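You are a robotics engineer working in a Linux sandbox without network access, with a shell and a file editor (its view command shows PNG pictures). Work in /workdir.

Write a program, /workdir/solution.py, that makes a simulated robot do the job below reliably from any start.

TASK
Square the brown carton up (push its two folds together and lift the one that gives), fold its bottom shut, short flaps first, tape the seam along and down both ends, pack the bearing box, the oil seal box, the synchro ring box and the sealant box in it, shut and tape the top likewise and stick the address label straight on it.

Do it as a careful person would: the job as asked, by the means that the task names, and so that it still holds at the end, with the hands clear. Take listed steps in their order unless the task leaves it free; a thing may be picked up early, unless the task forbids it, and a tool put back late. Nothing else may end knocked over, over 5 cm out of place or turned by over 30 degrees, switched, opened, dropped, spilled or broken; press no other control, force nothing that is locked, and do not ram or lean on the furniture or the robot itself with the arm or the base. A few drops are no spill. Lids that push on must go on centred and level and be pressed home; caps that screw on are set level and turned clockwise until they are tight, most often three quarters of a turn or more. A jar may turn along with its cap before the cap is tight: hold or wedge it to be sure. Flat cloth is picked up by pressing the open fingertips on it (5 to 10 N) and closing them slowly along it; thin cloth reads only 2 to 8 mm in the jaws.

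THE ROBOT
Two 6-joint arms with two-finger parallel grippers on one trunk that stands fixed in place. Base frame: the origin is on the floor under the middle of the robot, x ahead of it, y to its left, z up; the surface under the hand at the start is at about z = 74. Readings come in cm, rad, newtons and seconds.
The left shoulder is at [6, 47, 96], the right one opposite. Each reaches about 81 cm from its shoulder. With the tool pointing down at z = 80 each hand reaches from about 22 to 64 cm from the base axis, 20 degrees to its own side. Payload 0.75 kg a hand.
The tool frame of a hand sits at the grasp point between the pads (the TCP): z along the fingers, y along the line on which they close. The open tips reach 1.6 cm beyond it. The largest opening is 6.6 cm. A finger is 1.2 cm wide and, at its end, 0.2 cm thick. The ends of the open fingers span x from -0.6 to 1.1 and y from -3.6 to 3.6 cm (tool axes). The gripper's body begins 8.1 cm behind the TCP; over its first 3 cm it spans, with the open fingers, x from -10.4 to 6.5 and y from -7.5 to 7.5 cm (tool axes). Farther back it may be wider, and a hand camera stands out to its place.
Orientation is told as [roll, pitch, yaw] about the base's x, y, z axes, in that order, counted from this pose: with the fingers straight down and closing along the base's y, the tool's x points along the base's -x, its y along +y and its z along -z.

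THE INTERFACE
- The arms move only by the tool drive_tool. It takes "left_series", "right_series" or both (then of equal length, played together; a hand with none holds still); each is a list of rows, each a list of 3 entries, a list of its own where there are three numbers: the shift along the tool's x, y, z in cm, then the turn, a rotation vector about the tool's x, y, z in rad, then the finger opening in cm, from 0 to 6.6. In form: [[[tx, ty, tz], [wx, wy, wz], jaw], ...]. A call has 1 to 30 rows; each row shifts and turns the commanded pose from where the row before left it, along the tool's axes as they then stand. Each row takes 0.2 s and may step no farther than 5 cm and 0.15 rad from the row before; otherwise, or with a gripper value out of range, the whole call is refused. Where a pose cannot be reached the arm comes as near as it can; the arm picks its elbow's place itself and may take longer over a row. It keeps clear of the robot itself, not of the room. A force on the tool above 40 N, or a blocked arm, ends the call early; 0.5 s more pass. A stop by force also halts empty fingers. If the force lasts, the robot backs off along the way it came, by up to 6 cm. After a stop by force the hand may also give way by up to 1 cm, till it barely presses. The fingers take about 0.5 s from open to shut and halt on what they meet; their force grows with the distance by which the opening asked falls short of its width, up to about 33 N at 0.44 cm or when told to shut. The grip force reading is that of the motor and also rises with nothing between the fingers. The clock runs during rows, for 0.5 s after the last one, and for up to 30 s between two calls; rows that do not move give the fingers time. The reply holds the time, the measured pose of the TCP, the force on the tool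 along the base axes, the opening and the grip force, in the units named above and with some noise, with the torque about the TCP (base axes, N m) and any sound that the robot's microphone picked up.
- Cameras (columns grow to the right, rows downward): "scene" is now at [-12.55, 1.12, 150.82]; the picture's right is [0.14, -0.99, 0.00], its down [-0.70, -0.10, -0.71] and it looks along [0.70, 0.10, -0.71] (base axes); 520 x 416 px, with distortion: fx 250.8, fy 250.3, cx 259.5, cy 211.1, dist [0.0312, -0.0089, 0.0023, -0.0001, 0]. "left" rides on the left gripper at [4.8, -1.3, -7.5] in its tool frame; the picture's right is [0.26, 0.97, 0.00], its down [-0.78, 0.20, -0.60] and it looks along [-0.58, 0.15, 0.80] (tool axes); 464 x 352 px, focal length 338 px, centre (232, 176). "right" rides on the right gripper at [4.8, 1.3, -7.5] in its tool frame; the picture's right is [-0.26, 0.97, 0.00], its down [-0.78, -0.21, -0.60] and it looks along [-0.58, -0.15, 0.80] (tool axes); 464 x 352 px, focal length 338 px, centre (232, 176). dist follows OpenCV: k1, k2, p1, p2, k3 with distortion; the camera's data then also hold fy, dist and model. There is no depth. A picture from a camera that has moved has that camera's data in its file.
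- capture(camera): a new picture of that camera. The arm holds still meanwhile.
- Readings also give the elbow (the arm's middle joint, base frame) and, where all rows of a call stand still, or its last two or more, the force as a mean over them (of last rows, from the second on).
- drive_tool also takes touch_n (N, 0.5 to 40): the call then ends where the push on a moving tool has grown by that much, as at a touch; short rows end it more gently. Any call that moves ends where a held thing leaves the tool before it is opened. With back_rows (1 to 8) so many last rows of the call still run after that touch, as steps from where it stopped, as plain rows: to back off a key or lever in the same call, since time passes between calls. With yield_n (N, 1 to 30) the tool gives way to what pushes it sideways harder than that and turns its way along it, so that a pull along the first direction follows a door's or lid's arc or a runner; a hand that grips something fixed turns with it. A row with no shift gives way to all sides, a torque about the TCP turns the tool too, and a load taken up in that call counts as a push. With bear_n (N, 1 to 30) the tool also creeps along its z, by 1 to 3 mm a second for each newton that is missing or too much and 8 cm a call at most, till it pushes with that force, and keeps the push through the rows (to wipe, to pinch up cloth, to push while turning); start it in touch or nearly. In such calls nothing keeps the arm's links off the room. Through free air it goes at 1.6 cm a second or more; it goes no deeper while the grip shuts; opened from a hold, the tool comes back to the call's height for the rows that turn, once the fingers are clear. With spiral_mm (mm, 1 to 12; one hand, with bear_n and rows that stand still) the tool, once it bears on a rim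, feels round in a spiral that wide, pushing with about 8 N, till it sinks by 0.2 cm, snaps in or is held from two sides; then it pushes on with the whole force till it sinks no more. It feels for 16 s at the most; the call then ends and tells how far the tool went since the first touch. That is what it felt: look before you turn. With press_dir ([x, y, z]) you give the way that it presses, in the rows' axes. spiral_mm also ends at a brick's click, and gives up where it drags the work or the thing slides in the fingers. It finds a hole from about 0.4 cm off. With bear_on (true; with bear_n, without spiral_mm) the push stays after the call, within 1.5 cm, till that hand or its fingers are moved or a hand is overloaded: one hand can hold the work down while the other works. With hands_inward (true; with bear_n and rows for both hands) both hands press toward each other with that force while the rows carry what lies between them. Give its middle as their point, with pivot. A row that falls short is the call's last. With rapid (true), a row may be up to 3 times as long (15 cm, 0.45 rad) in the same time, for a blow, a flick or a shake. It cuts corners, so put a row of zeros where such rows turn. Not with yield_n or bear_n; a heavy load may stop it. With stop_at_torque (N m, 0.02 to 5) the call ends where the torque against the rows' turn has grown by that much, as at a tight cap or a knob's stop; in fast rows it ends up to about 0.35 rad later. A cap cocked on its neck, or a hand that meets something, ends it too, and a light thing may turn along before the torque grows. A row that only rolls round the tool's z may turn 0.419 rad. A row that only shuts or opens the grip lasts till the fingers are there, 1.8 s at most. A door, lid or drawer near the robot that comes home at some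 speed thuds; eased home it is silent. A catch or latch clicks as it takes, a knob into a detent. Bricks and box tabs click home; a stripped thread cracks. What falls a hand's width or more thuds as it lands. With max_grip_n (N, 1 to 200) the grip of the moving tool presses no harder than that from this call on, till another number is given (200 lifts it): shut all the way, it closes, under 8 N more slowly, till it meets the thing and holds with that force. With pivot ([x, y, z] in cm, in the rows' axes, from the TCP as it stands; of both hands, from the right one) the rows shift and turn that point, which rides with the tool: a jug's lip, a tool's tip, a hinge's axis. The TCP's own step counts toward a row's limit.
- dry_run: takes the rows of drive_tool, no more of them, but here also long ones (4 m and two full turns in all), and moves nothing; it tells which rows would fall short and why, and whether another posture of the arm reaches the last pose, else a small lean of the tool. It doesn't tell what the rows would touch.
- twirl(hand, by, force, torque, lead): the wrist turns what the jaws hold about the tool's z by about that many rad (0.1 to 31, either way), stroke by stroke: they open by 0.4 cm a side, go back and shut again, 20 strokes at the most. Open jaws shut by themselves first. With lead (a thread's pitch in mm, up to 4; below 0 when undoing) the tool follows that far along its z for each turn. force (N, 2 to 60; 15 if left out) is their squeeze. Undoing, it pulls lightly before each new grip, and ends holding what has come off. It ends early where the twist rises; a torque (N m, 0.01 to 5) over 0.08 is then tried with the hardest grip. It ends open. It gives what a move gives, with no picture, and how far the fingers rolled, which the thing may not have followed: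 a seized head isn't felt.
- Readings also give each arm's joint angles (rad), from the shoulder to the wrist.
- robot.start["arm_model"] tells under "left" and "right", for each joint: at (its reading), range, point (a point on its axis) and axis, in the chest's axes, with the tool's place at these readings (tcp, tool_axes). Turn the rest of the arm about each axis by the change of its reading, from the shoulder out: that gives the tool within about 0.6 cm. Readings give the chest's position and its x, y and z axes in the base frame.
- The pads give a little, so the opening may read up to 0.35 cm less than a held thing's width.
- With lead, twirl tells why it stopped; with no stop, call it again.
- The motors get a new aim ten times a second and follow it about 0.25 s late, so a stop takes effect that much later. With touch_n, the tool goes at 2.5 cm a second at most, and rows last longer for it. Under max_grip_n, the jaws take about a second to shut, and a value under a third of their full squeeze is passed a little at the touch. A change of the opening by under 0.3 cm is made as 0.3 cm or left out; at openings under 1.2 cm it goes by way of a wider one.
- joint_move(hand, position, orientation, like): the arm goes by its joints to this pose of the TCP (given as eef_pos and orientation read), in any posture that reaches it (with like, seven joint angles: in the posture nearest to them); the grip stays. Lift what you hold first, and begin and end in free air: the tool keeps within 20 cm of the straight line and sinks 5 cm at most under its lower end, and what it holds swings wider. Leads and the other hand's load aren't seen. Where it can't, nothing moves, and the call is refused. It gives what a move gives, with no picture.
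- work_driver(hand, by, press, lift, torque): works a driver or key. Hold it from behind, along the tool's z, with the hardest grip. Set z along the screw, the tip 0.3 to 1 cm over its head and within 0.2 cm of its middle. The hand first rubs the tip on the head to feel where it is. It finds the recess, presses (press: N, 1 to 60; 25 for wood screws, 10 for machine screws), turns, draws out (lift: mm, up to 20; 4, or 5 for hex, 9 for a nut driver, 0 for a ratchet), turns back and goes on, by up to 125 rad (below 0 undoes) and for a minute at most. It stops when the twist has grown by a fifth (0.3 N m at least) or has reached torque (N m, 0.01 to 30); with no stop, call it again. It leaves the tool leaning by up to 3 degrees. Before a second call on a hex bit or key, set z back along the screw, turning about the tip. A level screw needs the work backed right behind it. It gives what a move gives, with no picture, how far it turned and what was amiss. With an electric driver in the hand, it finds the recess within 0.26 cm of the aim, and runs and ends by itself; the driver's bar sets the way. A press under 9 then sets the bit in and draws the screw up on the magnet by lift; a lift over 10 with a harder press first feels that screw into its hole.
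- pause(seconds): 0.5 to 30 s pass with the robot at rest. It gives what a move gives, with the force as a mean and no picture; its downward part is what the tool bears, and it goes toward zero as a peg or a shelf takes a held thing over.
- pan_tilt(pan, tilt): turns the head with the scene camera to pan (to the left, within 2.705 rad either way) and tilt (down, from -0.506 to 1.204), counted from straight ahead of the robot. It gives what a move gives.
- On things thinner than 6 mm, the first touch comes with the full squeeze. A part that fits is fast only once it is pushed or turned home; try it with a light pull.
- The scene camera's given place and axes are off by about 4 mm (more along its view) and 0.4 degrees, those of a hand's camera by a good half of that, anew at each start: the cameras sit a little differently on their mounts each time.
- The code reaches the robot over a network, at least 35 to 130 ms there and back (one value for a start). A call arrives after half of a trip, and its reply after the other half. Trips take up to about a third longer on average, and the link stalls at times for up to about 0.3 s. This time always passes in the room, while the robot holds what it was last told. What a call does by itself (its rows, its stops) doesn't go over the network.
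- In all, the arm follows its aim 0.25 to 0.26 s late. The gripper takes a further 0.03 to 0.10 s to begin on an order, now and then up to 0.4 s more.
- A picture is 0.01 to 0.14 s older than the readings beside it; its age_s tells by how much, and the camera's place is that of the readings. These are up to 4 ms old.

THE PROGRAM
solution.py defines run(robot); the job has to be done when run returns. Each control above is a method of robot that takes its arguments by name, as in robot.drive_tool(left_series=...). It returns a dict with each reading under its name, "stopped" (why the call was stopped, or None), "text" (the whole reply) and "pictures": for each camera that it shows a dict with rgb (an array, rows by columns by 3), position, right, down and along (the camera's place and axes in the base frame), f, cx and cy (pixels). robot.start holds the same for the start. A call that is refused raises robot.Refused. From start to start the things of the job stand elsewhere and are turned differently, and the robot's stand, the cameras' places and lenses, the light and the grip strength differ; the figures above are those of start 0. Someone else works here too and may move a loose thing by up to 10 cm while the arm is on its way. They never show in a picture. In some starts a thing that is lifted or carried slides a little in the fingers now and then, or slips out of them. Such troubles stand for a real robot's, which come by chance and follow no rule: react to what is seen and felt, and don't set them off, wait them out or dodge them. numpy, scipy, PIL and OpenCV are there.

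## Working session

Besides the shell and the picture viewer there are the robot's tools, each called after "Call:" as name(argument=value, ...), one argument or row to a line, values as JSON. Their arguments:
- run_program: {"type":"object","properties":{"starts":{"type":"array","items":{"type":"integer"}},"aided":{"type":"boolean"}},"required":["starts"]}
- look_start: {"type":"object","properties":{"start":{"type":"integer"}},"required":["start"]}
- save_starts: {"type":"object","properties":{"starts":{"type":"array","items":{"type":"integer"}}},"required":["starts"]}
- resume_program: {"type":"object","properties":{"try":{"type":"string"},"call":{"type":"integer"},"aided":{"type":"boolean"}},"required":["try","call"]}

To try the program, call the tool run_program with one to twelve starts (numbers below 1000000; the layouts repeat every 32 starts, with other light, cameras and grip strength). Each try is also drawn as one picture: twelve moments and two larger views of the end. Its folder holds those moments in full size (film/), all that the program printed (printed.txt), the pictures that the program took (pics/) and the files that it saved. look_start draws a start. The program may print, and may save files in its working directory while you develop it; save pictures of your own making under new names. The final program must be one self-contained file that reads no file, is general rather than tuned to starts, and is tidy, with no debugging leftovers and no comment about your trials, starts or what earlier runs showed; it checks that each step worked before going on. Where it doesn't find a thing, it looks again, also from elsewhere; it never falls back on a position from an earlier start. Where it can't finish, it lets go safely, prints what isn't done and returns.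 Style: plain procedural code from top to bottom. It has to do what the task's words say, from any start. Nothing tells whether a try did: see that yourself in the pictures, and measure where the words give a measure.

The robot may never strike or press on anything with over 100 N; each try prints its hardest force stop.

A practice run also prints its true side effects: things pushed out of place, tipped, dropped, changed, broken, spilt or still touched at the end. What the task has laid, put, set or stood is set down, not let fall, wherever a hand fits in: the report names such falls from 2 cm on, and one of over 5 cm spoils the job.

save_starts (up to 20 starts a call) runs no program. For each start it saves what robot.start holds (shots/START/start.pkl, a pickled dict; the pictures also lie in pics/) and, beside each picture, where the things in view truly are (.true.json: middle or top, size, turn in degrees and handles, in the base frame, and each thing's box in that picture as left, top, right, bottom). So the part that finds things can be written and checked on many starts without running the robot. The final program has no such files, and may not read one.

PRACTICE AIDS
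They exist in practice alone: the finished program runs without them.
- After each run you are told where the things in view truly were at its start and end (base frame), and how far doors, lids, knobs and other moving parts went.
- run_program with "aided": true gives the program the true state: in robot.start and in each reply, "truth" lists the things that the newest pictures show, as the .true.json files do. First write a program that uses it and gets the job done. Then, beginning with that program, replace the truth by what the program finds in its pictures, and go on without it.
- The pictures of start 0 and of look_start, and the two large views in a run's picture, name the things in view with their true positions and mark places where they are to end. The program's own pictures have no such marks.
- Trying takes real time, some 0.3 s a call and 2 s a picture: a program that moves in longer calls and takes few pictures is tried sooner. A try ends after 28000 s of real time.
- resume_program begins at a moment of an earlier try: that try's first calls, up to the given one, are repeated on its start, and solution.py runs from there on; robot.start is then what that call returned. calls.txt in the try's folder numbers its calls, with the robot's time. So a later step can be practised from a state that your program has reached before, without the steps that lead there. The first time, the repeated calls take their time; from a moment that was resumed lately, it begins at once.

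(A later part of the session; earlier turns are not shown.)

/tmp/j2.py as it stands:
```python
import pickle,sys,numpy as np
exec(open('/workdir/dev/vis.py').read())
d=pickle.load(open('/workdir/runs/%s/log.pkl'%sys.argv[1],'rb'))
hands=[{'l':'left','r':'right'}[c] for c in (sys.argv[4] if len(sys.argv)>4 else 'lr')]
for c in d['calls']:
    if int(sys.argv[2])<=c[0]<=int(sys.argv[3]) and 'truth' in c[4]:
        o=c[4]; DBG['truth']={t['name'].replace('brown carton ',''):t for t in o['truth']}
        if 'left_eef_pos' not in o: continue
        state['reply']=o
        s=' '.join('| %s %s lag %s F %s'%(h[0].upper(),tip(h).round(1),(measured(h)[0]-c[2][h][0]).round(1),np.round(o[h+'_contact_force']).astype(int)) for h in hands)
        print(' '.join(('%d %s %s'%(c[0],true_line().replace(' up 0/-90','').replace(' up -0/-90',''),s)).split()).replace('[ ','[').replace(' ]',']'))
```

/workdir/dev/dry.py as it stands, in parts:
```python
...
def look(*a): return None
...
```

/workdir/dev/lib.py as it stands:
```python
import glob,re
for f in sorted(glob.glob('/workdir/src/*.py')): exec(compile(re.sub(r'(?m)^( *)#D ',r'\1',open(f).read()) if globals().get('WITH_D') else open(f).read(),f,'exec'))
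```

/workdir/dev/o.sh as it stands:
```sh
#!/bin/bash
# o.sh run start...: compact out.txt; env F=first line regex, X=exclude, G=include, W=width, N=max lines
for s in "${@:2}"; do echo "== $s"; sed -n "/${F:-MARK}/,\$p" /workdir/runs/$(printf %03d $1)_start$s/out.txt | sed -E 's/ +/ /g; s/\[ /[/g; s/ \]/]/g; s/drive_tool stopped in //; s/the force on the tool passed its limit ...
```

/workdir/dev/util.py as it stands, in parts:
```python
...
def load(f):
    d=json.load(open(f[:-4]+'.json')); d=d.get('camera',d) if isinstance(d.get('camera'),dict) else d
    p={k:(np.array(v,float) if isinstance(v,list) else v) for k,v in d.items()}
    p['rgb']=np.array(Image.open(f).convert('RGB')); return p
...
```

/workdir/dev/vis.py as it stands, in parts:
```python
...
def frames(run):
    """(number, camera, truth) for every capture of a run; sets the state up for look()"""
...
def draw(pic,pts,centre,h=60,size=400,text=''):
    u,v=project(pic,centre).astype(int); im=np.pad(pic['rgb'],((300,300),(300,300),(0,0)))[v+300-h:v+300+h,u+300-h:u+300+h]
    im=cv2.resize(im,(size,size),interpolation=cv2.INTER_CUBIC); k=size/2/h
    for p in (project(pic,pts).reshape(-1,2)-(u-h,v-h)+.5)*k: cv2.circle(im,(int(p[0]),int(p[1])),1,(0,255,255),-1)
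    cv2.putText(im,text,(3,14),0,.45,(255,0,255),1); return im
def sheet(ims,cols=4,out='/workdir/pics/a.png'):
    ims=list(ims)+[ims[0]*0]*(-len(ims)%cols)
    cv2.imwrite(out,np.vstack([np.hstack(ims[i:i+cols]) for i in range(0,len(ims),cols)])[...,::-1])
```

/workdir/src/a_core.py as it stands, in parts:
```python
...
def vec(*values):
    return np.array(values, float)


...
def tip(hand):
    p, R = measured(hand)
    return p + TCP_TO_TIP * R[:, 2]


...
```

```bash
cd /workdir; cat src/d_flaps.py
```

```text
# ---------------------------------------------------------------- standing the carton up and turning it over
# A standing carton is given by its middle and by f, the level direction of its length, away from the robot.
# state['folds'] has, for each upper flap, the range of angles in which it can stand after what was done to it.

SQUARE = (72, 108)
HOLDING = (-4, 1.1)
UNFOLDED = {name: (-9, 9) for name in FLAP_NAMES}


def pinch_flap(pose, approach, opening=5.0):
    """Come up to a flap's edge with the right hand and take hold of it."""
    p, R = pose
    travel('right', (p + approach, R, opening))
    confirm_carton()
    steer('right', [(p + 0.7 * approach, R), pose])
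    set_jaw('right', 0)
    #D rep('pinch', 'right')


def lower_carton():
    """Let the carton, which hangs in the right hand about 1.5 cm over the table, down till it stands, and let go."""
    correct('right')
    p, R = state['goal']['right']
    feel_table('right', (p - 1.5 * UP, R), (0.8,))
    #D brief('down', 'right')
    set_jaw('right', 4.0)
    move(right=shifted('right', 7 * UP))


def standing_up(skew):
    """Poses that come up to the lying tube's upper bottom flap, so far askew, and stand the tube at the work place."""
    A, u, angle = tube_pose()
    v, reach, place = np.cross(UP, u), HEIGHT / 2 + FLAP, free_place()
    axes = lambda share: tilted(v, 1.3 * (1 - share), -np.pi / 2) @ turn((0, 1, 0), skew)
    grip = (WIDTH * np.sin(angle) + 1.5 * CARD) * UP + WIDTH * np.cos(angle) * u - (2 * reach - 1.9) * v
    edge, turning = A + LENGTH / 2 * u + reach * v, place - vec(1, 7, 0)
    route = [(edge + grip - 6.5 * axes(0)[:, 2], axes(0))]
    for share in np.linspace(0, 1, 7):
        pivot = edge + share * (turning - (WIDTH / 2 + CARD) * v - edge) + 1.5 * min(1, 2 * share) * UP
        route.append((pivot + turn(-u, share * np.pi / 2) @ grip, axes(share)))
    p, R = route[-1]
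    for share in np.linspace(0, 1, 7)[1:]:
        Q = turn(UP, min(1, 1.2 * share) * (WORK_YAW - np.pi / 2 - bearing(v)))
        route.append((turning + share ** 4 * (place - turning) + Q @ (p - turning), Q @ R))
    return route


def stand_up():
    """Take the square tube by its upper bottom flap and stand it on its top flaps at the work place."""
    park('left')
    see_carton(HANDS, walls=(60, 110))
    lying = state['carton']
    skew = max((0, -0.2, 0.2, -0.4, 0.4, -0.6), key=lambda skew: min(comfort('right', standing_up(skew)), 0.15) - 0.05 * abs(skew))
    route = standing_up(skew)
    #D print('skew', skew, comfort('right', route).round(2))
    pinch_flap(route[1], route[0][0] - route[1][0])
    move(10, right=route[2:])
    lower_carton()
    expect_carton(attitude=STANDING, place=free_place(), yaw=WORK_YAW, walls=90)
    park('right')
    confirm_attitude(lying)
    state['folds'] = dict(UNFOLDED)
    see_carton(HANDS, walls=SQUARE)


def clamping(hand, middle, f, out, ahead, up, roll):
    """An open hand, level, with its fingertips so far out from a long wall of the standing carton."""
    toward = -SIDE[hand] * np.cross(UP, f)
    R = frame(toward, np.cross(UP, toward)) @ turn(UP, -SIDE[hand] * np.radians(roll)) @ turn((0, 1, 0), 0.07)
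    return tip_at(middle + (1.3 + up) * UP + (ahead - 3.3) * f - (WIDTH / 2 + CARD + out) * toward, R, OPEN)


def tip_on_end():
    """Lift the carton between both hands and set it on its far end, with the open top toward the robot."""
    def both(speed, out, *place):
        trims = dict(state['trim'])
        for share in (1.0, 0.85, 0.7):
            if not move(speed, **{hand: clamping(hand, middle, f, max(out, share * out), *place) for hand in HANDS}):
                break
            state['trim'].update(trims)
        for hand in HANDS:
            correct(hand, [np.cross(UP, f)], 0.7)
        #D brief(str((out,) + place), *HANDS)

    see_carton(HANDS)
    (middle, f), standing = carton_pose(), state['carton']
    ahead = np.clip(49.5 - middle[0], 5, 10)
    for hand in HANDS:
        travel(hand, clamping(hand, middle, f, 4, 0, 6, 0))
    confirm_carton()
    both(10, 3, 0, 0, 0)
    both(10, 0.3, 0, 0, 0)
    state['trim']['left'][:3] -= 1.5 * f
    state['trim']['right'][:3] -= 0.7 * f
    both(5, -3, 0, 0, 0)
    for place in ((0, 4, 0), (0, 8, 0), (ahead / 2, 8, 45), (ahead, 6, 90)):
        both(8, -3, *place)
    for up in (2, -0.3, -1.0):
        both(5, -3, ahead, up, 90)
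    for hand in HANDS:
        state['trim'][hand] *= 0.5
    both(5, 0, ahead, 0, 90)
    both(8, 4, ahead, 1.5, 90)
    both(12, 4, ahead, 16, 90)
    expect_carton(attitude=ON_END, place=state['carton']['place'] + (ahead - 4) * f, lower=90, **dict.fromkeys(FLAP_NAMES, 0))
    confirm_attitude(standing)
    see_carton(HANDS)


def set_upright():
    """Take the carton, which stands on its end, by its right flap and roll it on to its bottom."""
    see_carton(HANDS)
    (middle, f), on_end = carton_pose(), state['carton']
    n, place = np.cross(UP, f), np.maximum(free_place(packing=True), (0, -24, 0))
    R = tilted(f, 1.22)
    grip = middle - (HEIGHT / 2 + FLAP - 1.9) * f - (WIDTH + CARD) / 2 * n
    pinch_flap((grip, R), -7 * R[:, 2])
    edge = level(middle) + (HEIGHT / 2 + CARD) * f + TABLE * UP
    route = []
    for share in np.linspace(0, 1, 7)[1:]:
        Q = turn(UP, -share * bearing(f)) @ turn(n, share * np.pi / 2)
        pivot = edge + share * (place - (LENGTH / 2 + CARD) * heading(0) - edge) + 1.5 * min(1, 3 * share) * UP
        route.append((pivot + Q @ (grip - edge), Q @ R))
    move(10, right=route)
    lower_carton()
    expect_carton(attitude=STANDING, place=place, yaw=0.0)
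    confirm_attitude(on_end)
    state['folds'] = dict(UNFOLDED)
    see_carton(HANDS)


def slide_carton(place, fold):
    """Take the open carton by its right flap and slide it to a place, leaving that flap at a fold angle."""
    def holding(middle, f, degrees):
        R = turn(f, -np.radians(degrees)) @ tilted(f, 0.0)
        return middle - (WIDTH + CARD) / 2 * np.cross(UP, f) + HEIGHT / 2 * UP - (FLAP - 3.0) * R[:, 2], R

    middle, f = carton_pose()
    p, R = holding(middle, f, state['carton']['right'])
    pinch_flap((p, R), -8 * R[:, 2], OPEN)
    p, R = holding(level(place) + middle[2] * UP, heading(WORK_YAW), fold)
    steer('right', [(p, R)] * 2, 6)
    set_jaw('right', 5.0)
    move(right=shifted('right', -8 * R[:, 2]))
    expect_carton(place=place, yaw=WORK_YAW, right=fold)


# ---------------------------------------------------------------- folding the flaps

def on_long_flap(hand, middle, f, degrees, press, along, lead=2.3, radius=FLAP, tilt=None):
    """Shut fingers lying over a long flap's edge (or, with no lead, on its face) at a fold angle. They lie the
    flatter, the more the flap leans out. Far out, the left ones lie askew for reach."""
    out, angle = SIDE[hand] * np.cross(UP, f), np.radians(degrees)
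    tilt = tilt or np.interp(degrees, (-20, 0, 45, 90), (1.42, 1.25, 1.12, 1.04))
    R = tilted(-out, tilt) @ turn((1, 0, 0), -0.2 * (hand == 'left' and along > 0))
    edge = (middle + along * f + (WIDTH / 2 - radius * np.sin(angle) + CARD * np.cos(angle)) * out
            + (HEIGHT / 2 + radius * np.cos(angle) + CARD * np.sin(angle) - press) * UP)
    return tip_at(edge + lead * (R[:, 2] - 0.3 * R[:, 0]) - 0.6 * R[:, 0], R, 0.0)


def pin_left_wall(along, right_pose):
    """Bring the right hand to a pose, and press the left on the left flap's edge, with that flap leaning out a little.
    Returns the flap's angle."""
    start = state['carton']['left']
    lean = np.clip(start, -14, -4)
    pin = lambda degrees, press: on_long_flap('left', *carton_pose(), degrees, press, along)
    travel('left', pin(start, -4.5))
    travel('right', right_pose)
    confirm_carton()
    steer('left', [pin(start, -2.5), pin(start, -1.2)])
    state['trim']['left'][:3] += 0.3 * np.cross(UP, carton_pose()[1])
    steer('left', [pin(start, 0.8), pin(lean, 1.8), pin(lean, 1.8)], 5, [UP])
    return lean


def crease_short_flap(name):
    """Push a short flap far in, so that it springs back only part of the way. The left hand pins the left wall,
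    and the push begins near that wall, as it would shear the carton farther out."""
    middle, f = carton_pose()
    end, n = 1 if name == 'far' else -1, np.cross(UP, f)
    hinge = middle + end * (LENGTH / 2) * f + (HEIGHT / 2 - CARD) * UP

    def at(inward, up):
        tilt = np.interp(up, (6, 8), (0.45, 0.62)) if name == 'far' else np.interp(up, (-2, 3, 9, 12), (0.28, 0.42, 0.42, 0.2))
        aside = np.interp(up, (-0.5, 3.6), (0.5, 4.3))
        return tip_at(hinge - end * inward * f + aside * n + up * UP, tilted(end * f, tilt, end * np.pi / 2), 0.0)

    pin_left_wall(-6.5 * end, at(-2.6, 10.2))
    steer('right', [at(-2.6, 9.3), at(-2.6, 8.3)], 12)
    #D brief('out', *HANDS)
    for inward, up in ((-2.4, 6.6), (0, 6.2), (1.8, 5.2), (3.2, 3.9), (4.2, 2.5), (4.7, 1), (4.6, -0.7), (4.2, -2.2), (4.1, -2.6)):
        steer('right', [at(inward, up)])
        if tip('right')[2] > hinge[2] + up + 2.0:
            break
    #D brief('deep', *HANDS)
    deep = tip('right')[2] < hinge[2] - 0.5
    state['trim']['right'][2] = 0
    move(right=[shifted('right', (4 - up) * UP), at(5.5, 12)] if deep else shifted('right', (11 - up) * UP))
    move(left=shifted('left', 6.5 * UP))
    state['folds'][name] = (48, 78) if deep else (-15, 36)
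    need(deep, 'the %s short flap does not go in' % name)
    expect_carton(**{name: 60})


def tuck_short_flaps():
    """Hold both short flaps down with the open right hand while the left folds its long flap over them."""
    middle, f = carton_pose()
    top = middle + HEIGHT / 2 * UP
    holding = lambda up, far: tip_at(top + far * f - 1.6 * np.cross(UP, f) + up * UP - 3.45 * R[:, 1], R, OPEN)
    for askew in np.arange(0.1, 0.41, 0.03):
        R = tilted(heading(bearing(f) + askew), 0.62, np.pi / 2)
        if 0 < joints_for('right', *holding(-1.5, 5.2)[:2])[5] < 3.0:
            break
    left = lambda degrees, press: on_long_flap('left', middle, f, degrees, press, 6.5)
    lean = pin_left_wall(6.5, holding(12, 5.7))
    steer('right', [holding(8, 5.8), holding(5.5, 5.8)])
    steer('right', [holding(1.5, 5.4), holding(-0.3, 5.2)], 5)
    bear_down('right', holding(-0.5, 5.2))
    #D brief('hold', *HANDS)
    move(5, left=[left(a, 2) for a in np.linspace(lean, 50, 6)[1:]])
    #D brief('left', *HANDS)
    move(8, right=holding(16, 5))
    move(5, left=[pose for pose in (left(a, 2) for a in (65, 73, 80, 85, 90)) if slack('left', *pose[:2]) > 0.02] or left(55, 2))
    #D brief('down', *HANDS)
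    move(8, left=[left(70, 0), left(55, -2), left(45, -5)])
    state['folds'].update(left=(-15, 57), far=(48, 90), near=(48, 90))
    expect_carton(left=42, far=87, near=84)


def close_long_flaps():
    """Fold the right long flap while the left hand steadies the carton by the other, just clear of its way. Then
    fold the left one, whose finger ends holding both."""
    start, ajar = state['carton']['right'], np.clip(state['carton']['left'], 30, 46)
    left = lambda degrees, press: on_long_flap('left', *carton_pose(), degrees, press, *HOLDING)
    edge = lambda degrees, press: on_long_flap('right', *carton_pose(), degrees, press, 4, np.interp(degrees, (0, 45), (2.0, 1.2)))
    face = lambda degrees, press: on_long_flap('right', *carton_pose(), degrees, press, 4, 0, 5.6)
    travel('left', left(ajar, -4.5))
    travel('right', edge(start, -5))
    confirm_carton()
    steer('left', [left(ajar, -3), left(ajar, -2)])
    steer('right', [edge(start, -3), edge(start, -1.5)])
    state['folds'].update(left=(27, 90), right=(-30, 90))
    move(5, left=[left(ajar, 0), left(ajar + 2, 0.5)], right=[edge(start, 0), edge(start + 4, 1.1)])
    #D brief('steady', *HANDS)
    for angles in np.linspace(start, 90, 7)[1:].reshape(3, 2):
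        move(5, right=[edge(a, 1.5) for a in angles])
        correct('right', [UP], 0.6)
    #D brief('right', *HANDS)
    need(not move(8, right=[edge(70, 0), edge(55, -2), edge(50, -4.5), face(47, -4.5)]), 'the right hand is caught')
    correct('right')
    expect_carton(right=45, left=ajar + 4)
    see_carton(right=(-30, 60))
    need(state['carton']['right'] > 20, 'the right long flap does not fold')
    move(5, right=[face(47, -2), face(47, 0.5), face(60, 1.2), face(75, 1.4), face(90, 1.4)])
    #D brief('face', *HANDS)
    steer('left', [left(ajar, -2.5), left(ajar, -2)])
    expect_carton(right=88, left=ajar)
    see_carton()
    steer('left', [left(ajar, -1.2)])
    for places in (((ajar, 0.8), (52, 1.5)), ((62, 2), (74, 2.2)), ((82, 2.6), (90, 3.2))):
        move(5, left=[left(*place) for place in places])
        correct('left', [UP], 0.6)
    #D brief('both', *HANDS)
    move(8, right=face(90, -8))
    press_down('left')
    #D brief('held', 'left')
    expect_carton(left=88, right=88, far=90, near=90)


def see_flaps():
    for hand in HANDS:
        park(hand)
    see_carton(HANDS, walls=SQUARE, **state['folds'])


def bring_to_work_place():
    """While its right flap stands, slide the carton to the work place by it, and bend it upright."""
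    for _ in range(2):
        carton = state['carton']
        off = carton['place'] - free_place()
        astray = np.linalg.norm(off) > 2.5 or off[0] > 1.5 or abs(carton['yaw'] - WORK_YAW) > 0.13
        if carton['right'] < -8 or astray and carton['right'] < 25:
            slide_carton(free_place(), 3.0 * (carton['right'] < -8))
            see_flaps()


def fold_flaps():
    """Shut the upper flaps, the short ones first; the left hand stays on the long ones."""
    see_flaps()
    if state['carton']['left'] < 25:
        bring_to_work_place()
        for name in ('far', 'near'):
            if state['carton'][name] < 40:
                crease_short_flap(name)
                see_flaps()
        tuck_short_flaps()
        see_flaps()
        need(state['carton']['left'] > 25, 'the short flaps do not stay under the long one')
    bring_to_work_place()
    close_long_flaps()
    see_carton(right=(30, 90))
    need(state['carton']['right'] > 70, 'the long flaps do not stay shut')
    expect_carton(right=88)
```

```bash
cd /workdir; cat src/g_label.py; dev/o.sh 93 1 4 6 28 | cut -c1-220; cat /tmp/t2.py
```

```text
# ---------------------------------------------------------------- the label
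# The label is pinched at its near end. A grip tells how far askew the fingers come, how far aside from the middle
# they pinch, and how the hand is rolled.

LABEL_GRIPS = {'left': ((-0.2, 0), (0.1, 0), (-0.5, 0), (-0.8, 0), (-0.85, 1.5)),
               'right': ((0.9, -0.5), (1.1, -1.0), (1.3, -1.3))}


def pinch_point(end, f, skew, aside, _):
    return end + (1.75 - 0.45 * abs(skew)) * f + aside * np.cross(UP, f)


def fetching(grip):
    """Poses that come up to the label's free end, pinch it and peel it up off the feeder."""
    middle, along = state['label']
    R = tilted(turn(UP, grip[0]) @ along, 1.25, grip[2])
    pinch = pinch_point(middle - LABEL_LENGTH / 2 * along, along, *grip) + 0.35 * UP
    return [tip_at(pinch - back * unit(level(R[:, 2])) + ahead * along + up * UP, R)
            for back, ahead, up in ((6, -1, 0), (3, 0, 0), (0, 0, 0), (0, 0.6, 1.9), (0, 1.3, 4.3), (0, 1.8, 7.2), (0, 0, 10.5), (2, -3, 14))]


def laying(end, f, grip):
    """Poses that hold the label level over where its near end goes, then set its far end on and lay it down."""
    def holding(ahead, up, tilt):
        R = tilted(f, tilt, grip[2])
        return tip_at(pinch_point(end, f, *grip) + ahead * f + up * UP, turn(np.sign(R[2, 1]) * R[:, 1], grip[0]) @ R)

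    free = LABEL_LENGTH - 1.5
    return [holding(0, 8.5, 1.55)] + [holding(free * (1 - np.cos(a)), 0.4 + free * np.sin(a), 1.0)
                                      for a in (0.95, 0.75, 0.6, 0.45, 0.3, 0.15, 0.0)]


def label_end():
    """Where the label's near end goes on the carton, and the way along it."""
    middle, f = carton_pose()
    return middle + (HEIGHT / 2 + CARD) * UP - LABEL_LENGTH / 2 * f, f


def way_with_label():
    """The hand, grip and wrist postures, for fetching and laying, that keep farthest from limits and from the carton."""
    ways = []
    for hand in HANDS:
        for grip in ((*place, roll) for place in LABEL_GRIPS[hand] for roll in (-np.pi / 2, np.pi / 2)):
            fetch, lay = ([comfort(hand, poses, flip) for flip in (False, True)] for poses in (fetching(grip), laying(*label_end(), grip)))
            room = clearance(hand, [joints_for(hand, *pose) for pose in fetching(grip)], ['carton']).min()
            awkward = 0.06 * abs(grip[0] + 0.2) + 0.03 * (SIDE[hand] * grip[2] > 0)
            ways += [(min(fetch[a], lay[b], 0.1 + 0.06 * room, 0.2) - awkward + 0.02 * (a == b), hand, grip, a, b)
                     for a in (False, True) for b in (False, True)]
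    #D print('label way', max(ways))
    return max(ways)[1:]


def take_label(hand, grip, flip):
    before = state['label'][0]
    poses = fetching(grip)
    travel(hand, poses[0] + (3.0,), flip)
    see_label()
    need(np.linalg.norm(state['label'][0] - before) < 1.5, 'the label has been moved')
    if np.linalg.norm(measured(hand)[0] - poses[0][0]) > 5:
        travel(hand, poses[0], flip)
    steer(hand, poses[:3] + poses[2:3])
    set_jaw(hand, 0)
    #D print('pinched', tip(hand), true_of('address label')); mark()
    move(4, **{hand: poses[3:]})
    #D print('off', tip(hand), true_of('address label')); mark()


def aim_label(hand, grip, flip):
    """Hold the label over the carton and straighten it by sight; returns the poses that lay it down."""
    end, along = label_end()
    travel(hand, laying(end, along, grip)[0], flip)
    for _ in range(3):
        steer(hand, laying(end, along, grip)[:1] * 2)
        see_carton()
        middle, f = carton_pose()
        seen = find_label(look(), tip(hand)[2], (*(tip(hand) + 4.5 * along)[:2], 12), bearing(along))
        need(seen is not None, 'the label is not in the hand')
        askew = wrap(bearing(f) - bearing(seen[1]), np.pi)
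        #D print('over', tip(hand), 'seen', seen[0], np.degrees(bearing(seen[1])).round(1), true_of('address label'), true_line()); mark()
        end = middle + (HEIGHT / 2 + CARD) * UP + level(end - seen[0]) @ turn(UP, askew).T
        along = turn(UP, askew) @ along
        if abs(askew) < 0.03:
            break
    return laying(end, along, grip)


def put_label_on():
    """Lay the label along the seam with one hand, and hold it down with the other while the fingers peel off."""
    see_carton(HANDS)
    see_label()
    hand, grip, fetch_flip, lay_flip = way_with_label()
    take_label(hand, grip, fetch_flip)
    poses = aim_label(hand, grip, lay_flip)
    steer(hand, poses[1:3])
    steer(hand, poses[3:], 4)
    #D print('down', tip(hand), true_of('address label')); mark()
    (middle, f), helper = carton_pose(), other(hand)
    R = tilted(unit(np.cross(UP, f) - f), 0.6) if helper == 'right' else tilted(-np.cross(UP, f), 0.9)
    pressing = lambda up: tip_at(middle + (HEIGHT / 2 + CARD + up) * UP, R, 0.0)
    travel(helper, pressing(6))
    steer(helper, [pressing(4), pressing(2)])
    move(4, **{helper: pressing(-2)})
    set_jaw(hand, 1.5)
    back = unit(level(poses[-1][1][:, 2]))
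    move(3, **{hand: shifted(hand, 0.6 * UP - 6 * back)})
    move(**{hand: shifted(hand, 6 * UP - 3 * back)})
    move(**{helper: pressing(6)})
    #D print('out', true_of('address label'), true_line()); mark()


def press_label():
    """Press the label on all along, and see that it lies straight."""
    for hand in HANDS:
        park(hand)
    see_carton(HANDS)
    middle, f = carton_pose()
    top = middle + (HEIGHT / 2 + CARD) * UP
    centre, along = seek('the label', lambda picture: find_label(picture, top[2], (*top[:2], 14), bearing(f)))
    R = tilted(along, 0.0)
    travel('right', tip_at(centre + 6 * UP, R, 5.5))
    for s in (4.8, 1.6, -1.6, -4.8):
        steer('right', [tip_at(centre + s * along + 2.5 * UP, R)])
        move(6, right=[tip_at(centre + s * along + z * UP, R) for z in (-1.5, 3)])
    move(right=shifted('right', 6 * UP))
    park('right')
    #D print('label', centre - top, np.degrees(bearing(along) - bearing(f)).round(1), true_of('address label'), true_line())
    if abs(wrap(bearing(along) - bearing(f), np.pi)) > 0.15:
        raise Failed('the label is askew')
== 1
MARK label call 8 t 5 cpu 4
label way (0.184, 'left', (-0.8, 0, -1.5707963267948966), True, True)
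true ([58.0, 22.0, 81.5], -86.0, 0) seen (array([58.04, 22.03, 81.5]), array([1 , 0.07, 0]))
pinched [53.74 21.67 81.54] ([58.1, 22.0, 81.6], -87.0, 2)
off [50 22.96 95.4] ([54.0, 23.4, 93.3], -91.0, 32)
over [37.2 -12.45 92.65] seen (array([39.5 , -12.27, 92.65]), 8.6) ([41.1, -12.0, 91.9], -86.0, 15) want 6.9
over [37.42 -12.57 92.7] seen (array([39.33, -12.4 , 92.7]), 6.1) ([41.2, -12.2, 91.7], -88.0, 16) want 5.2
lay [41.27 -12.03 97.89] ([44.7, -11.1, 94.6], -86.0, 41)
lay [39.76 -12.63 98.16] ([42.8, -11.9, 94.6], -87.0, 47)
lay [38.98 -12.33 96.95] ([42.2, -11.6, 93.5], -87.0, 44)
lay [38.15 -12.35 96.59] ([41.4, -11.6, 93.2], -86.0, 43)
lay [37.79 -12.33 95.17] ([40.9, -11.6, 91.7], -87.0, 45)
lay [37.3 -12.55 92.86] ([40.4, -11.9, 89.4], -87.0, 45)
lay [37.25 -12.46 91.12] ([40.3, -11.8, 87.7], -87.0, 44)
== 4
MARK label call 8 t 5 cpu 4
label way (0.184, 'left', (-0.8, 0, -1.5707963267948966), True, True)
true ([64.0, 8.7, 81.5], -92.0, 0) seen (array([63.62, 8.75, 81.5]), array([1 , -0.02, 0]))
pinched [59.46 8.72 82.03] ([64.2, 8.4, 82.2], -92.0, 15)
off [55.28 9.87 94.77] ([59.6, 10.5, 92.7], -90.0, 31)
over [37.33 -12.19 92.5] seen (array([39.22, -11.73, 92.5]), 14.2) ([41.3, -11.5, 91.5], -81.0, 17) want 6.9
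over [37.06 -12.95 93.01] seen (array([39.25, -12.78, 93.01]), 4.6) ([41.2, -12.9, 92.0], -89.0, 14) want -0.5
lay [41.46 -12.52 98.72] ([44.7, -11.9, 95.3], -87.0, 45)
lay [40.04 -12.74 98.17] ([43.2, -12.2, 94.6], -87.0, 47)
lay [39.02 -12.54 97.07] ([42.2, -12.0, 93.6], -87.0, 45)
lay [38.16 -12.58 96.57] ([41.4, -12.1, 93.2], -87.0, 44)
lay [37.74 -12.36 95.26] ([40.9, -11.9, 91.7], -87.0, 45)
lay [37.18 -12.67 92.45] ([40.3, -12.1, 88.9], -87.0, 46)
lay [37.15 -12.72 91.41] ([40.4, -12.2, 88.0], -87.0, 43)
== 6
MARK label call 8 t 5 cpu 4
label way (0.012078543625104434, 'left', (-0.85, 1.5, -1.5707963267948966), False, False)
true ([62.8, -11.3, 81.5], -92.0, 0) seen (array([62.66, -11.27, 81.5]), array([1 , -0.05, 0]))
pinched [58.38 -9.42 80.81] ([62.8, -11.4, 81.7], -92.0, 0)
#17 STOP row 14 (left hand):  40 N 
off [58.77 -9.56 82.14] ([63.0, -11.3, 82.4], -88.0, 0)
REFUSED joint_move it found no way there; nothing moved
REFUSED joint_move it found no way there; nothing moved
REFUSED joint_move it found no way there; nothing moved
over [34.85 -20.92 92.43] seen None ([40.3, -21.4, 90.6], -80.0, 23) want 6.9
== 28
MARK label call 8 t 5 cpu 4
label way (-0.08615339865531378, 'right', (1.3, -1.3, 1.5707963267948966), True, True)
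true ([65.1, -12.2, 81.5], -84.0, 0) seen (array([64.89, -12.15, 81.5]), array([0.99, 0.1 , 0]))
pinched [60.71 -14.03 81.8] ([65.1, -12.2, 82.1], -83.0, 0)
off [57.38 -15.64 94.5] ([61.4, -14.5, 92.3], -79.0, 34)
over [34.98 -24.29 93.16] seen (array([36.6 , -21.87, 93.16]), 8.5) ([38.9, -22.5, 91.3], -80.0, 22) want 6.9
over [34.89 -24.45 93.01] seen (array([36.49, -22.01, 93.01]), 6.9) ([38.9, -22.8, 91.1], -82.0, 22) want 5.3
lay [38.89 -24.11 98.67] ([41.9, -22.4, 95.7], -79.0, 45)
lay [37.91 -24.12 98.01] ([40.8, -22.5, 94.9], -77.0, 48)
lay [36.63 -24.16 97.12] ([39.6, -22.5, 94.0], -77.0, 46)
lay [35.76 -24.22 95.86] ([38.7, -22.6, 92.7], -77.0, 47)
lay [35.45 -24.22 94.08] ([38.4, -22.6, 90.9], -77.0, 47)
lay [34.99 -24.26 92.59] ([37.8, -22.7, 89.3], -76.0, 49)
lay [34.88 -24.4 91.15] ([37.7, -22.8, 87.9], -76.0, 48)
import pickle,sys,numpy as np
exec(open('/workdir/dev/vis.py').read())
import re
for s in (0,1,2,4,5,7,8,9,18,23):
    d=pickle.load(open('/workdir/runs/092_start%d/log.pkl'%s,'rb')); C={c[0]:c for c in d['calls']}
    txt=open('/workdir/runs/092_start%d/out.txt'%s).read()
    rows=[(int(a),float(b),float(c)) for a,b,c in re.findall(r'#(\d+) +lift ([\d.]+) span ([\d.]+)',txt)]
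    out=''
    for n,l,sp in rows:
        state['reply']=C[n][4]
        if l==0:
            state['reply']=C[n-1][4]; t0=tip('left'); R=measured('left')[1]; c=d['log'][n]['carton']; u=heading(c['yaw']); ar=unit(np.cross(UP,t0-SHOULDER['left']))
            out+='\n  %d yaw %.0f r %.0f ar.u %.2f tilt %.2f lean %.2f lag %.1f:'%(s,np.degrees(c['yaw']),np.linalg.norm(level(t0-SHOULDER['left'])),ar@u,R[:,2]@u,R[:,2]@np.cross(UP,u),(measured('left')[0]-C[n-1][2]['left'][0])[2])
            state['reply']=C[n][4]
        out+=' %.1f/%.1f(%.1f)'%((tip('left')-t0)@u,(tip('left')-t0)@np.cross(UP,u),sp)
    print(out.strip('\n'))
```

```bash
cd /workdir; cat runs/093_start6/calls.txt | cut -c1-260 | sed -n 9,26p; python3 /tmp/j2.py 093_start6 9 22 l; ls runs/093_start6/pics runs/093_start1/pics runs/093_start28/pics; cat dev/vis.py; cat /tmp/t3.py
```

```text
9 12.1 s joint_move
10 13.8 s drive_tool
11 13.9 s capture
12 15.0 s drive_tool
13 16.3 s drive_tool
14 17.4 s drive_tool
15 18.2 s drive_tool
16 19.8 s drive_tool
17 23.2 s drive_tool
18 24.6 s drive_tool
19 26.1 s joint_move
20 28.4 s joint_move
21 30.2 s joint_move
22 32.3 s joint_move
23 34.1 s joint_move
24 35.2 s joint_move
25 36.0 s drive_tool
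26 36.9 s drive_tool
9 c [46.4 -32.9 74.6] yaw -78 up 0/0 th 2 | L [53.3 -4.4 80.7] lag [22.4 -53.2 -26.8] F [-7 8 3]
10 c [46.4 -32.9 74.6] yaw -78 up 0/0 th 2 | L [53.3 -4.4 80.7] lag [-0.3 0.4 -1.1] F [-7 8 4]
12 c [46.4 -32.9 74.6] yaw -78 up 0/0 th 2 | L [53.3 -4.4 80.7] lag [-0.3 0.4 -1.1] F [-7 6 5]
13 c [46.4 -32.9 74.6] yaw -78 up 0/0 th 2 | L [56.3 -7.3 81.4] lag [-0.4 0.2 -1.3] F [-7 10 5]
14 c [46.4 -32.9 74.6] yaw -78 up 0/0 th 2 | L [58.5 -9.4 81.6] lag [-0.3 0.4 -1.4] F [-6 10 6]
15 c [46.4 -32.9 74.6] yaw -78 up 0/0 th 2 | L [58.6 -9.5 81.7] lag [-0.1 0.4 -1.6] F [-4 9 6]
16 c [46.4 -32.9 74.6] yaw -78 up 0/0 th 2 | L [58.4 -9.4 80.8] lag [-0.3 0.5 -2.4] F [-6 9 3]
17 c [46.4 -32.9 74.6] yaw -78 up 0/0 th 2 | L [58.7 -9.4 81.3] lag [4.4 -1.1 -15.9] F [-2 1 1]
18 c [46.4 -32.9 74.6] yaw -78 up 0/0 th 2 | L [58.8 -9.6 82.1] lag [0.1 -0.2 0.8] F [1 0 3]
19 c [46.4 -32.9 74.6] yaw -78 up 0/0 th 2 | L [58.1 -8.8 85.8] lag [-0.6 0.6 4.5] F [9 -5 -11]
22 c [46.4 -32.9 74.6] yaw -78 up 0/0 th 2 | L [50.1 -13.1 85.1] lag [-7.9 -4. -3.8] F [13 -17 -5]
runs/093_start1/pics:
000_left.json
000_left.png
000_right.json
000_right.png
000_scene.json
000_scene.png
005_scene.json
005_scene.png
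006_scene.json
006_scene.png
007_scene.json
007_scene.png
008_scene.json
008_scene.png
009_scene.json
009_scene.png
013_scene.json
013_scene.png
025_scene.json
025_scene.png
028_scene.json
028_scene.png
037_scene.json
037_scene.png
038_left.json
038_left.png

runs/093_start28/pics:
000_left.json
000_left.png
000_right.json
000_right.png
000_scene.json
000_scene.png
004_scene.json
004_scene.png
005_scene.json
005_scene.png
006_scene.json
006_scene.png
007_scene.json
007_scene.png
008_scene.json
008_scene.png
013_scene.json
013_scene.png
026_scene.json
026_scene.png
029_scene.json
029_scene.png
038_scene.json
038_scene.png
039_right.json
039_right.png

runs/093_start6/pics:
000_left.json
000_left.png
000_right.json
000_right.png
000_scene.json
000_scene.png
004_scene.json
004_scene.png
005_scene.json
005_scene.png
006_scene.json
006_scene.png
007_scene.json
007_scene.png
008_scene.json
008_scene.png
012_scene.json
012_scene.png
034_scene.json
034_scene.png
WITH_D=globals().get("WITH_D");exec(open("/workdir/dev/lib.py").read())
import json,time,sys
sys.path.insert(0,'/workdir/dev'); from layouts import things, flatpose
class Still:
    def __init__(s,pics): s.pics=pics
    def capture(s,camera): return {'pictures':s.pics}
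    def pan_tilt(s,**k): return state['reply']
def shot(s):
    d=pickle.load(open('/workdir/shots/%d/start.pkl'%s,'rb')); r=Still(d['pictures']); r.start=d; begin(r); return things(s)
LOGS={}
def frames(run):
    """(number, camera, truth) for every capture of a run; sets the state up for look()"""
    d=glob.glob('/workdir/runs/%s'%(run if run.endswith('/') else run+'*'))[0]; D=pickle.load(open(d+'/log.pkl','rb')); reply=None
    files=sorted(f for f in glob.glob(d+'/pics/*.png') if '/000_' not in f); caps=[c for c in D['calls'] if c[1]=='capture']
    k=0
    for n,name,aim,args,out,*_ in D["calls"]:
        if 'left_eef_pos' in out: reply=out
        if name=='capture':
            f=files[k]; k+=1; assert args['camera'] in f,(f,n)
            if reply is None: continue
            pic=json.load(open(f[:-3]+'json')); pic={a:np.array(b) if isinstance(b,list) else b for a,b in pic.items()}; pic['rgb']=cv2.imread(f)[...,::-1].copy()
            r=Still({args['camera']:pic}); r.start=reply; begin(r)
            if n in D['log']: state.update({a:b for a,b in D['log'][n].items() if a not in('reply',)})
            yield n,args['camera'],{t['name'].replace('brown carton ',''):t for t in out.get('truth',[])}
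def draw(pic,pts,centre,h=60,size=400,text=''):
    u,v=project(pic,centre).astype(int); im=np.pad(pic['rgb'],((300,300),(300,300),(0,0)))[v+300-h:v+300+h,u+300-h:u+300+h]
    im=cv2.resize(im,(size,size),interpolation=cv2.INTER_CUBIC); k=size/2/h
    for p in (project(pic,pts).reshape(-1,2)-(u-h,v-h)+.5)*k: cv2.circle(im,(int(p[0]),int(p[1])),1,(0,255,255),-1)
    cv2.putText(im,text,(3,14),0,.45,(255,0,255),1); return im
def sheet(ims,cols=4,out='/workdir/pics/a.png'):
    ims=list(ims)+[ims[0]*0]*(-len(ims)%cols)
    cv2.imwrite(out,np.vstack([np.hstack(ims[i:i+cols]) for i in range(0,len(ims),cols)])[...,::-1])
import sys; sys.argv=['x']; __name__='m'
exec(open('/workdir/dev/dry.py').read())
for s in range(32):
    setup(s); make_way(); expect_carton(attitude=STANDING,walls=90,place=free_place()+vec(.3,-1,0),yaw=0.12,lower=90,left=88,right=88,far=90,near=90)
    for h in HANDS: park(h)
    hand,grip,a,b=way_with_label()
    sl=[slack(hand,*p[:2],a) for p in fetching(grip)]
    room=[clearance(hand, [joints_for(hand, *pose) for pose in fetching(grip)], [n]).min() for n in ('carton','table','feeder','gun')]
    m,f=carton_pose()
    print(s,state['label'][0][:2].round(),np.degrees(bearing(state['label'][1])).round(),hand,np.round(grip,2),int(a),int(b),'%.2f %.2f'%(comfort(hand,fetching(grip),a),comfort(hand,laying(*label_end(),grip),b)), np.round(room,1), 'L %.2f'%min(slack('left',*tip_at(m+z*UP,tilted(-np.cross(UP,f),0.9))) for z in (3.4,11.4)) if hand=='right' else '')
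```

```bash
cd /workdir; cat src/z_dbg.py; tail -45 runs/093_start6/solution.py
```

```text
# ================= development aids
import pickle, copy, glob, os, sys, time, warnings
warnings.simplefilter('ignore')
np.set_printoptions(precision=2, suppress=True, linewidth=190, legacy='1.25')
Rot = Rotation
DBG = {'n': 0, 'log': {}, 'calls': [], 'marks': {}, 'truth': {}}
DBGV = False
QUIET = True
FROM = ()
FIRST, LAST = 0, 99
class Proxy:
    def __init__(s, r): s.r = r; s.start = r.start; s.Refused = r.Refused
    def __getattr__(s, name):
        f = getattr(s.r, name)
        def g(**k):
            try: out = f(**k)
            except s.Refused as e:
                DBG['n'] += 1; print('REFUSED', name, str(e)[:200]); raise
            DBG['n'] += 1
            if out.get('stopped'): print('#%d STOP' % DBG['n'], name, out['stopped'][:110])
            if 'out of reach' in out['text'] and DBG['n'] > DBG.get('oor', -99) + 25: DBG['oor'] = DBG['n']; print('#%d OUT OF REACH' % DBG['n'], [l[:5] + l[58:120] for l in out['text'].split('\n') if 'out of reach' in l])
            snd = [l[:100] for l in out['text'].split('\n') if l.startswith('heard') and 'thud' in l]
            if snd: print('#%d' % DBG['n'], snd)
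            DBG['calls'].append((DBG['n'], name, copy.deepcopy(state.get('aim')), {a: b for a, b in k.items() if 'series' not in a}, {a: b for a, b in out.items() if a != 'pictures'}, copy.deepcopy({a: state[a] for a in ('aim', 'goal', 'trim', 'jaw') if a in state})))
            if 'truth' in out: DBG['truth'] = {t['name'].replace('brown carton ', ''): t for t in out['truth']}
            if name == 'capture': mark()
            return out
        return g
def mark(tag=''):
    DBG['log'][DBG['n']] = copy.deepcopy({k: ({a: b for a, b in v.items() if a != 'pictures'} if k == 'reply' else v) for k, v in state.items() if k != 'robot'})
    if tag: DBG['marks'][tag] = DBG['n']; print('MARK', tag, 'call', DBG['n'], 't %.0f' % state['reply'].get('clock', 0), 'cpu %.0f' % time.process_time())
def force(h):
    r = state['reply']; return np.array(r.get(h + '_mean force', r[h + '_contact_force']), float)
def rep(tag, *hands):
    mark()
    for h in hands or HANDS:
        p, R = measured(h); a, Ra = state['goal'][h]
        print('#%d %s %s tip' % (DBG['n'], tag, h[0]), tip(h).round(1), 'miss', (p - a).round(1), np.degrees(rotvec(R @ Ra.T)).round(0), 'trim', state['trim'][h][:3].round(1), 'F', force(h).round(0), 'gap', gap(h), 'q', joints(h).round(1))
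def true_carton(T):
    th = None
    for k in ('left wall', 'right wall'):
        if k in T: th = np.radians(T[k]['now'])
    if 'back wall' in T: th = np.radians(180 - T['back wall']['now'])
    if th is None: th = np.pi / 2
    X, Y, Z = np.eye(3); e = vec(np.cos(th), 0, np.sin(th)); ne = vec(-np.sin(th), 0, np.cos(th))
    mid = {'front': (11 * X - .175 * Z, -X, 5.05), 'right': (22 * X + 7.5 * e - .175 * ne, -e, 4.68), 'back': (11 * X + 15 * e + .175 * Z, X, 5.05), 'left': (7.5 * e + .175 * ne, e, 4.68)}
    m, w = [], []
    for n, (c, ax, d) in mid.items():
        for end, sg in (('bottom', -1), ('top', 1)):
            t = T.get('%s %s flap' % (n, end))
            if t: m += [c + sg * d * Y, c + sg * d * Y - sg * 6 * ax]; w += [vec(*t['pivot']), vec(*t['pivot']) + 6 * vec(*t['axis'])]
        t = T.get(n + ' wall')
        if t: m += [c, c - 6 * Y]; w += [vec(*t['centre']), vec(*t['centre']) + 6 * vec(*t['axis'])]
    assert len(m) > 2
    m, w = np.array(m), np.array(w)
    R = Rot.align_vectors(w - w.mean(0), m - m.mean(0))[0].as_matrix()
    o = w.mean(0) - R @ m.mean(0)
    return o, R, th
def true_line():
    T = DBG['truth']
    try: o, R, th = true_carton(T)
    except Exception as e: return 'no truth'
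    c = o + R @ vec(11 + 7.5 * np.cos(th), 0, 7.5 * np.sin(th))
    return 'c %s yaw %.0f up %.0f/%.0f th %.0f ' % (c.round(1), np.degrees(bearing(R[:, 0])), np.degrees(np.arcsin(R[2, 0])), np.degrees(np.arcsin(R[2, 1])), np.degrees(th)) + ' '.join('%s%s%.0f' % (k[0], k.split()[1][0].upper(), t['now']) for k, t in sorted(T.items()) if 'flap' in k and abs(t['now']) > 1.5)
def brief(tag='', *hands):
    mark(); print('#%d' % DBG['n'], tag, true_line(), *['%s %s' % (h[0], tip(h).round(1)) for h in hands])
def saw(c, ranges):
    print('#%d SAW' % DBG['n'], c['place'][:2].round(1), 'yaw %.0f share %.2f' % (np.degrees(c['yaw']), c['share']), *['%s %.0f' % (k, c[k]) for k in ranges], '|', true_line())
def tape_st(tag):
    top, f = carton_pose(); top = top + 5.4 * UP
    T = DBG['truth']; B = np.stack([f, np.cross(UP, f), UP]); p, R = measured('right'); o, Gm = held_gun(state['hold'])
    true = ''
    if 'red tape gun' in T:
        t = T['red tape gun']; d = vec(*t['centre']) - vec(*t['handles'][0])
        G = Rot.align_vectors([d, Gm[:, 1]], [vec(9.35, 1.7, 0), vec(0, 1, 0)], weights=[1, 10])[0].as_matrix()
        true = (B @ (vec(*t['centre']) + G @ vec(14.15, -5.05, 0) - top)).round(1)
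    mark(); print('#%d' % DBG['n'], tag, 'nom', (B @ (o - top)).round(1), 'true', true, 'tz %.1f' % state['trim']['right'][2], gap('right'), true_line().split(' th ')[0][2:], DBG.pop('tape', ''))
def true_of(name):
    t = DBG['truth'].get(name); return t and (t['centre'], t['yaw'], t.get('tilt'))
real_run = main = run
def run(robot):
    robot = Proxy(robot)
    out = sys.stdout; sys.stdout = open('out.txt', 'w', buffering=1)
    try:
        if FROM:
            if isinstance(FROM, dict):
                st = int(os.getcwd().split('start')[-1]); globals()['FROM'] = (FROM[st][0], st, FROM[st][1])
                if len(FROM) and 'STEP' in globals(): globals()['FIRST'] = STEP[st]
            begin(robot)
            d = glob.glob('/workdir/runs/%03d_start%d' % FROM[:2])[0]
            old = pickle.load(open(d + '/log.pkl', 'rb'))
            state.update(old['log'][max(k for k in old['log'] if k <= FROM[2])]); DBG['n'] = FROM[2]
            if FROM[2] not in old['log']:
                c = [c for c in old['calls'] if c[0] == FROM[2]][0]
                state.update(c[5] if len(c) > 5 else dict(aim=c[2]))
            DBG['log'] = {k: v for k, v in old['log'].items() if k <= FROM[2]}
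            if 'left_eef_pos' in robot.start: state['reply'] = robot.start
            globals()['begin'] = lambda robot: None
            main(robot)
        else: real_run(robot)
    except Failed as e: print('FAILED', e)
    except Exception:
        import traceback; print('CRASH', traceback.format_exc()[-900:])
    finally:
        if QUIET: robot.r.pan_tilt(pan=2.6, tilt=-0.4)
        mark(); pickle.dump(DBG, open('log.pkl', 'wb')); sys.stdout.close(); sys.stdout = out
        print(open('out.txt').read().split('\n')[-2][:200])
LENIENT = False
_check_tape = check_tape
def check_tape():
    try: _check_tape()
    except Again as e:
        key = ('tapefail', state['carton']['lower']); DBG[key] = DBG.get(key, 0) + 1
        if not LENIENT or 'open' in str(e) or ('seam' in str(e) and DBG[key] < 2): raise
        print('IGNORED', e)
            state.update(old['log'][max(k for k in old['log'] if k <= FROM[2])]); DBG['n'] = FROM[2]
            if FROM[2] not in old['log']:
                c = [c for c in old['calls'] if c[0] == FROM[2]][0]
                state.update(c[5] if len(c) > 5 else dict(aim=c[2]))
            DBG['log'] = {k: v for k, v in old['log'].items() if k <= FROM[2]}
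            if 'left_eef_pos' in robot.start: state['reply'] = robot.start
            globals()['begin'] = lambda robot: None
            main(robot)
        else: real_run(robot)
    except Failed as e: print('FAILED', e)
    except Exception:
        import traceback; print('CRASH', traceback.format_exc()[-900:])
    finally:
        if QUIET: robot.r.pan_tilt(pan=2.6, tilt=-0.4)
        mark(); pickle.dump(DBG, open('log.pkl', 'wb')); sys.stdout.close(); sys.stdout = out
        print(open('out.txt').read().split('\n')[-2][:200])
LENIENT = False
_check_tape = check_tape
def check_tape():
    try: _check_tape()
    except Again as e:
        key = ('tapefail', state['carton']['lower']); DBG[key] = DBG.get(key, 0) + 1
        if not LENIENT or 'open' in str(e) or ('seam' in str(e) and DBG[key] < 2): raise
        print('IGNORED', e)
st = int(os.getcwd().split('start')[-1])
def exp_label(robot):
    begin(robot); survey(); mark('label')
    flat = state['carton']; expect_carton(attitude=STANDING,walls=90,place=free_place()+vec(.3,-1,0),yaw=0.12,lower=90,left=88,right=88,far=90,near=90)
    hand, grip, a, b = way_with_label()
    print('true', true_of('address label'), 'seen', state['label'])
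    take_label(hand, grip, a)
    end, along = label_end()
    travel(hand, laying(end, along, grip)[0], b)
    for _ in range(2):
        steer(hand, laying(end, along, grip)[:1] * 2)
        seen = find_label(look(), tip(hand)[2], (*(tip(hand) + 4.5 * along)[:2], 12), bearing(along))
        print('over', tip(hand), 'seen', seen and (seen[0], np.degrees(bearing(seen[1])).round(1)), true_of('address label'), 'want', np.degrees(bearing(along)).round(1))
        if seen is None: return
        askew = wrap(0.12 - bearing(seen[1]), np.pi); along = turn(UP, askew) @ along
    end = end + 6 * UP
    for pose in laying(end, along, grip)[1:]:
        steer(hand, [pose]); print('lay', tip(hand), true_of('address label'))
    look(); look(hand)
if st in (1, 4, 6, 23, 28, 9): real_run = exp_label
else: LAST = 2
```

```bash
cd /workdir; cat > /tmp/t6.py <<'E'
exec(open('/workdir/dev/vis.py').read())
ims=[]
for s in (1,4,6,28):
    D=pickle.load(open('/workdir/runs/093_start%d/log.pkl'%s,'rb'))
    hand='right' if s==28 else 'left'
    for n,cam,T in frames('093_start%d/'%s):
        if cam!='scene' or n<20: continue
        pic=look(); t=tip(hand)
        L=[c for c in D['calls'] if c[0]<=n and 'truth' in c[4]]
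        tr=[x for c in L for x in c[4]['truth'] if x['name']=='address label'][-1]
        print(s,n,t,tr)
        ims.append(draw(pic,np.array([t,tr['centre']]),t+vec(4,0,-1),32,320,'%d %d'%(s,n)))
sheet(ims,4)
E
python3 /tmp/t6.py
```

```text
1 21 [ 37.2  -12.45  92.65] {'name': 'address label', 'centre': [41.1, -12.0, 91.9], 'size': [7.6, 11.4, 0.0], 'yaw': -86.0, 'tilt': 15, 'foot_top_z': [90.6, 93.2]}
1 24 [ 37.42 -12.57  92.7 ] {'name': 'address label', 'centre': [41.2, -12.2, 91.7], 'size': [7.6, 11.4, 0.0], 'yaw': -88.0, 'tilt': 16, 'foot_top_z': [90.5, 93.0]}
1 32 [ 37.25 -12.46  91.12] {'name': 'address label', 'centre': [40.4, -11.8, 87.8], 'size': [7.6, 11.4, 0.0], 'yaw': -87.0, 'tilt': 43, 'foot_top_z': [84.0, 91.5]}
4 21 [ 37.33 -12.19  92.5 ] {'name': 'address label', 'centre': [41.3, -11.5, 91.5], 'size': [7.6, 11.4, 0.0], 'yaw': -81.0, 'tilt': 17, 'foot_top_z': [90.1, 92.8]}
4 24 [ 37.06 -12.95  93.01] {'name': 'address label', 'centre': [41.2, -12.9, 92.0], 'size': [7.6, 11.4, 0.0], 'yaw': -89.0, 'tilt': 14, 'foot_top_z': [90.8, 93.1]}
4 32 [ 37.15 -12.72  91.41] {'name': 'address label', 'centre': [40.3, -12.3, 88.0], 'size': [7.6, 11.4, 0.0], 'yaw': -87.0, 'tilt': 43, 'foot_top_z': [84.1, 91.8]}
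6 30 [ 34.85 -20.92  92.43] {'name': 'address label', 'centre': [40.3, -21.4, 90.6], 'size': [7.6, 11.4, 0.0], 'yaw': -80.0, 'tilt': 23, 'foot_top_z': [88.4, 92.7]}
28 23 [ 34.98 -24.29  93.16] {'name': 'address label', 'centre': [38.9, -22.5, 91.3], 'size': [7.6, 11.4, 0.0], 'yaw': -80.0, 'tilt': 22, 'foot_top_z': [89.2, 93.4]}
28 26 [ 34.89 -24.45  93.01] {'name': 'address label', 'centre': [38.9, -22.8, 91.1], 'size': [7.6, 11.4, 0.0], 'yaw': -82.0, 'tilt': 22, 'foot_top_z': [89.0, 93.3]}
28 34 [ 34.88 -24.4   91.15] {'name': 'address label', 'centre': [37.7, -22.8, 87.9], 'size': [7.6, 11.4, 0.0], 'yaw': -76.0, 'tilt': 48, 'foot_top_z': [83.6, 92.1]}
```

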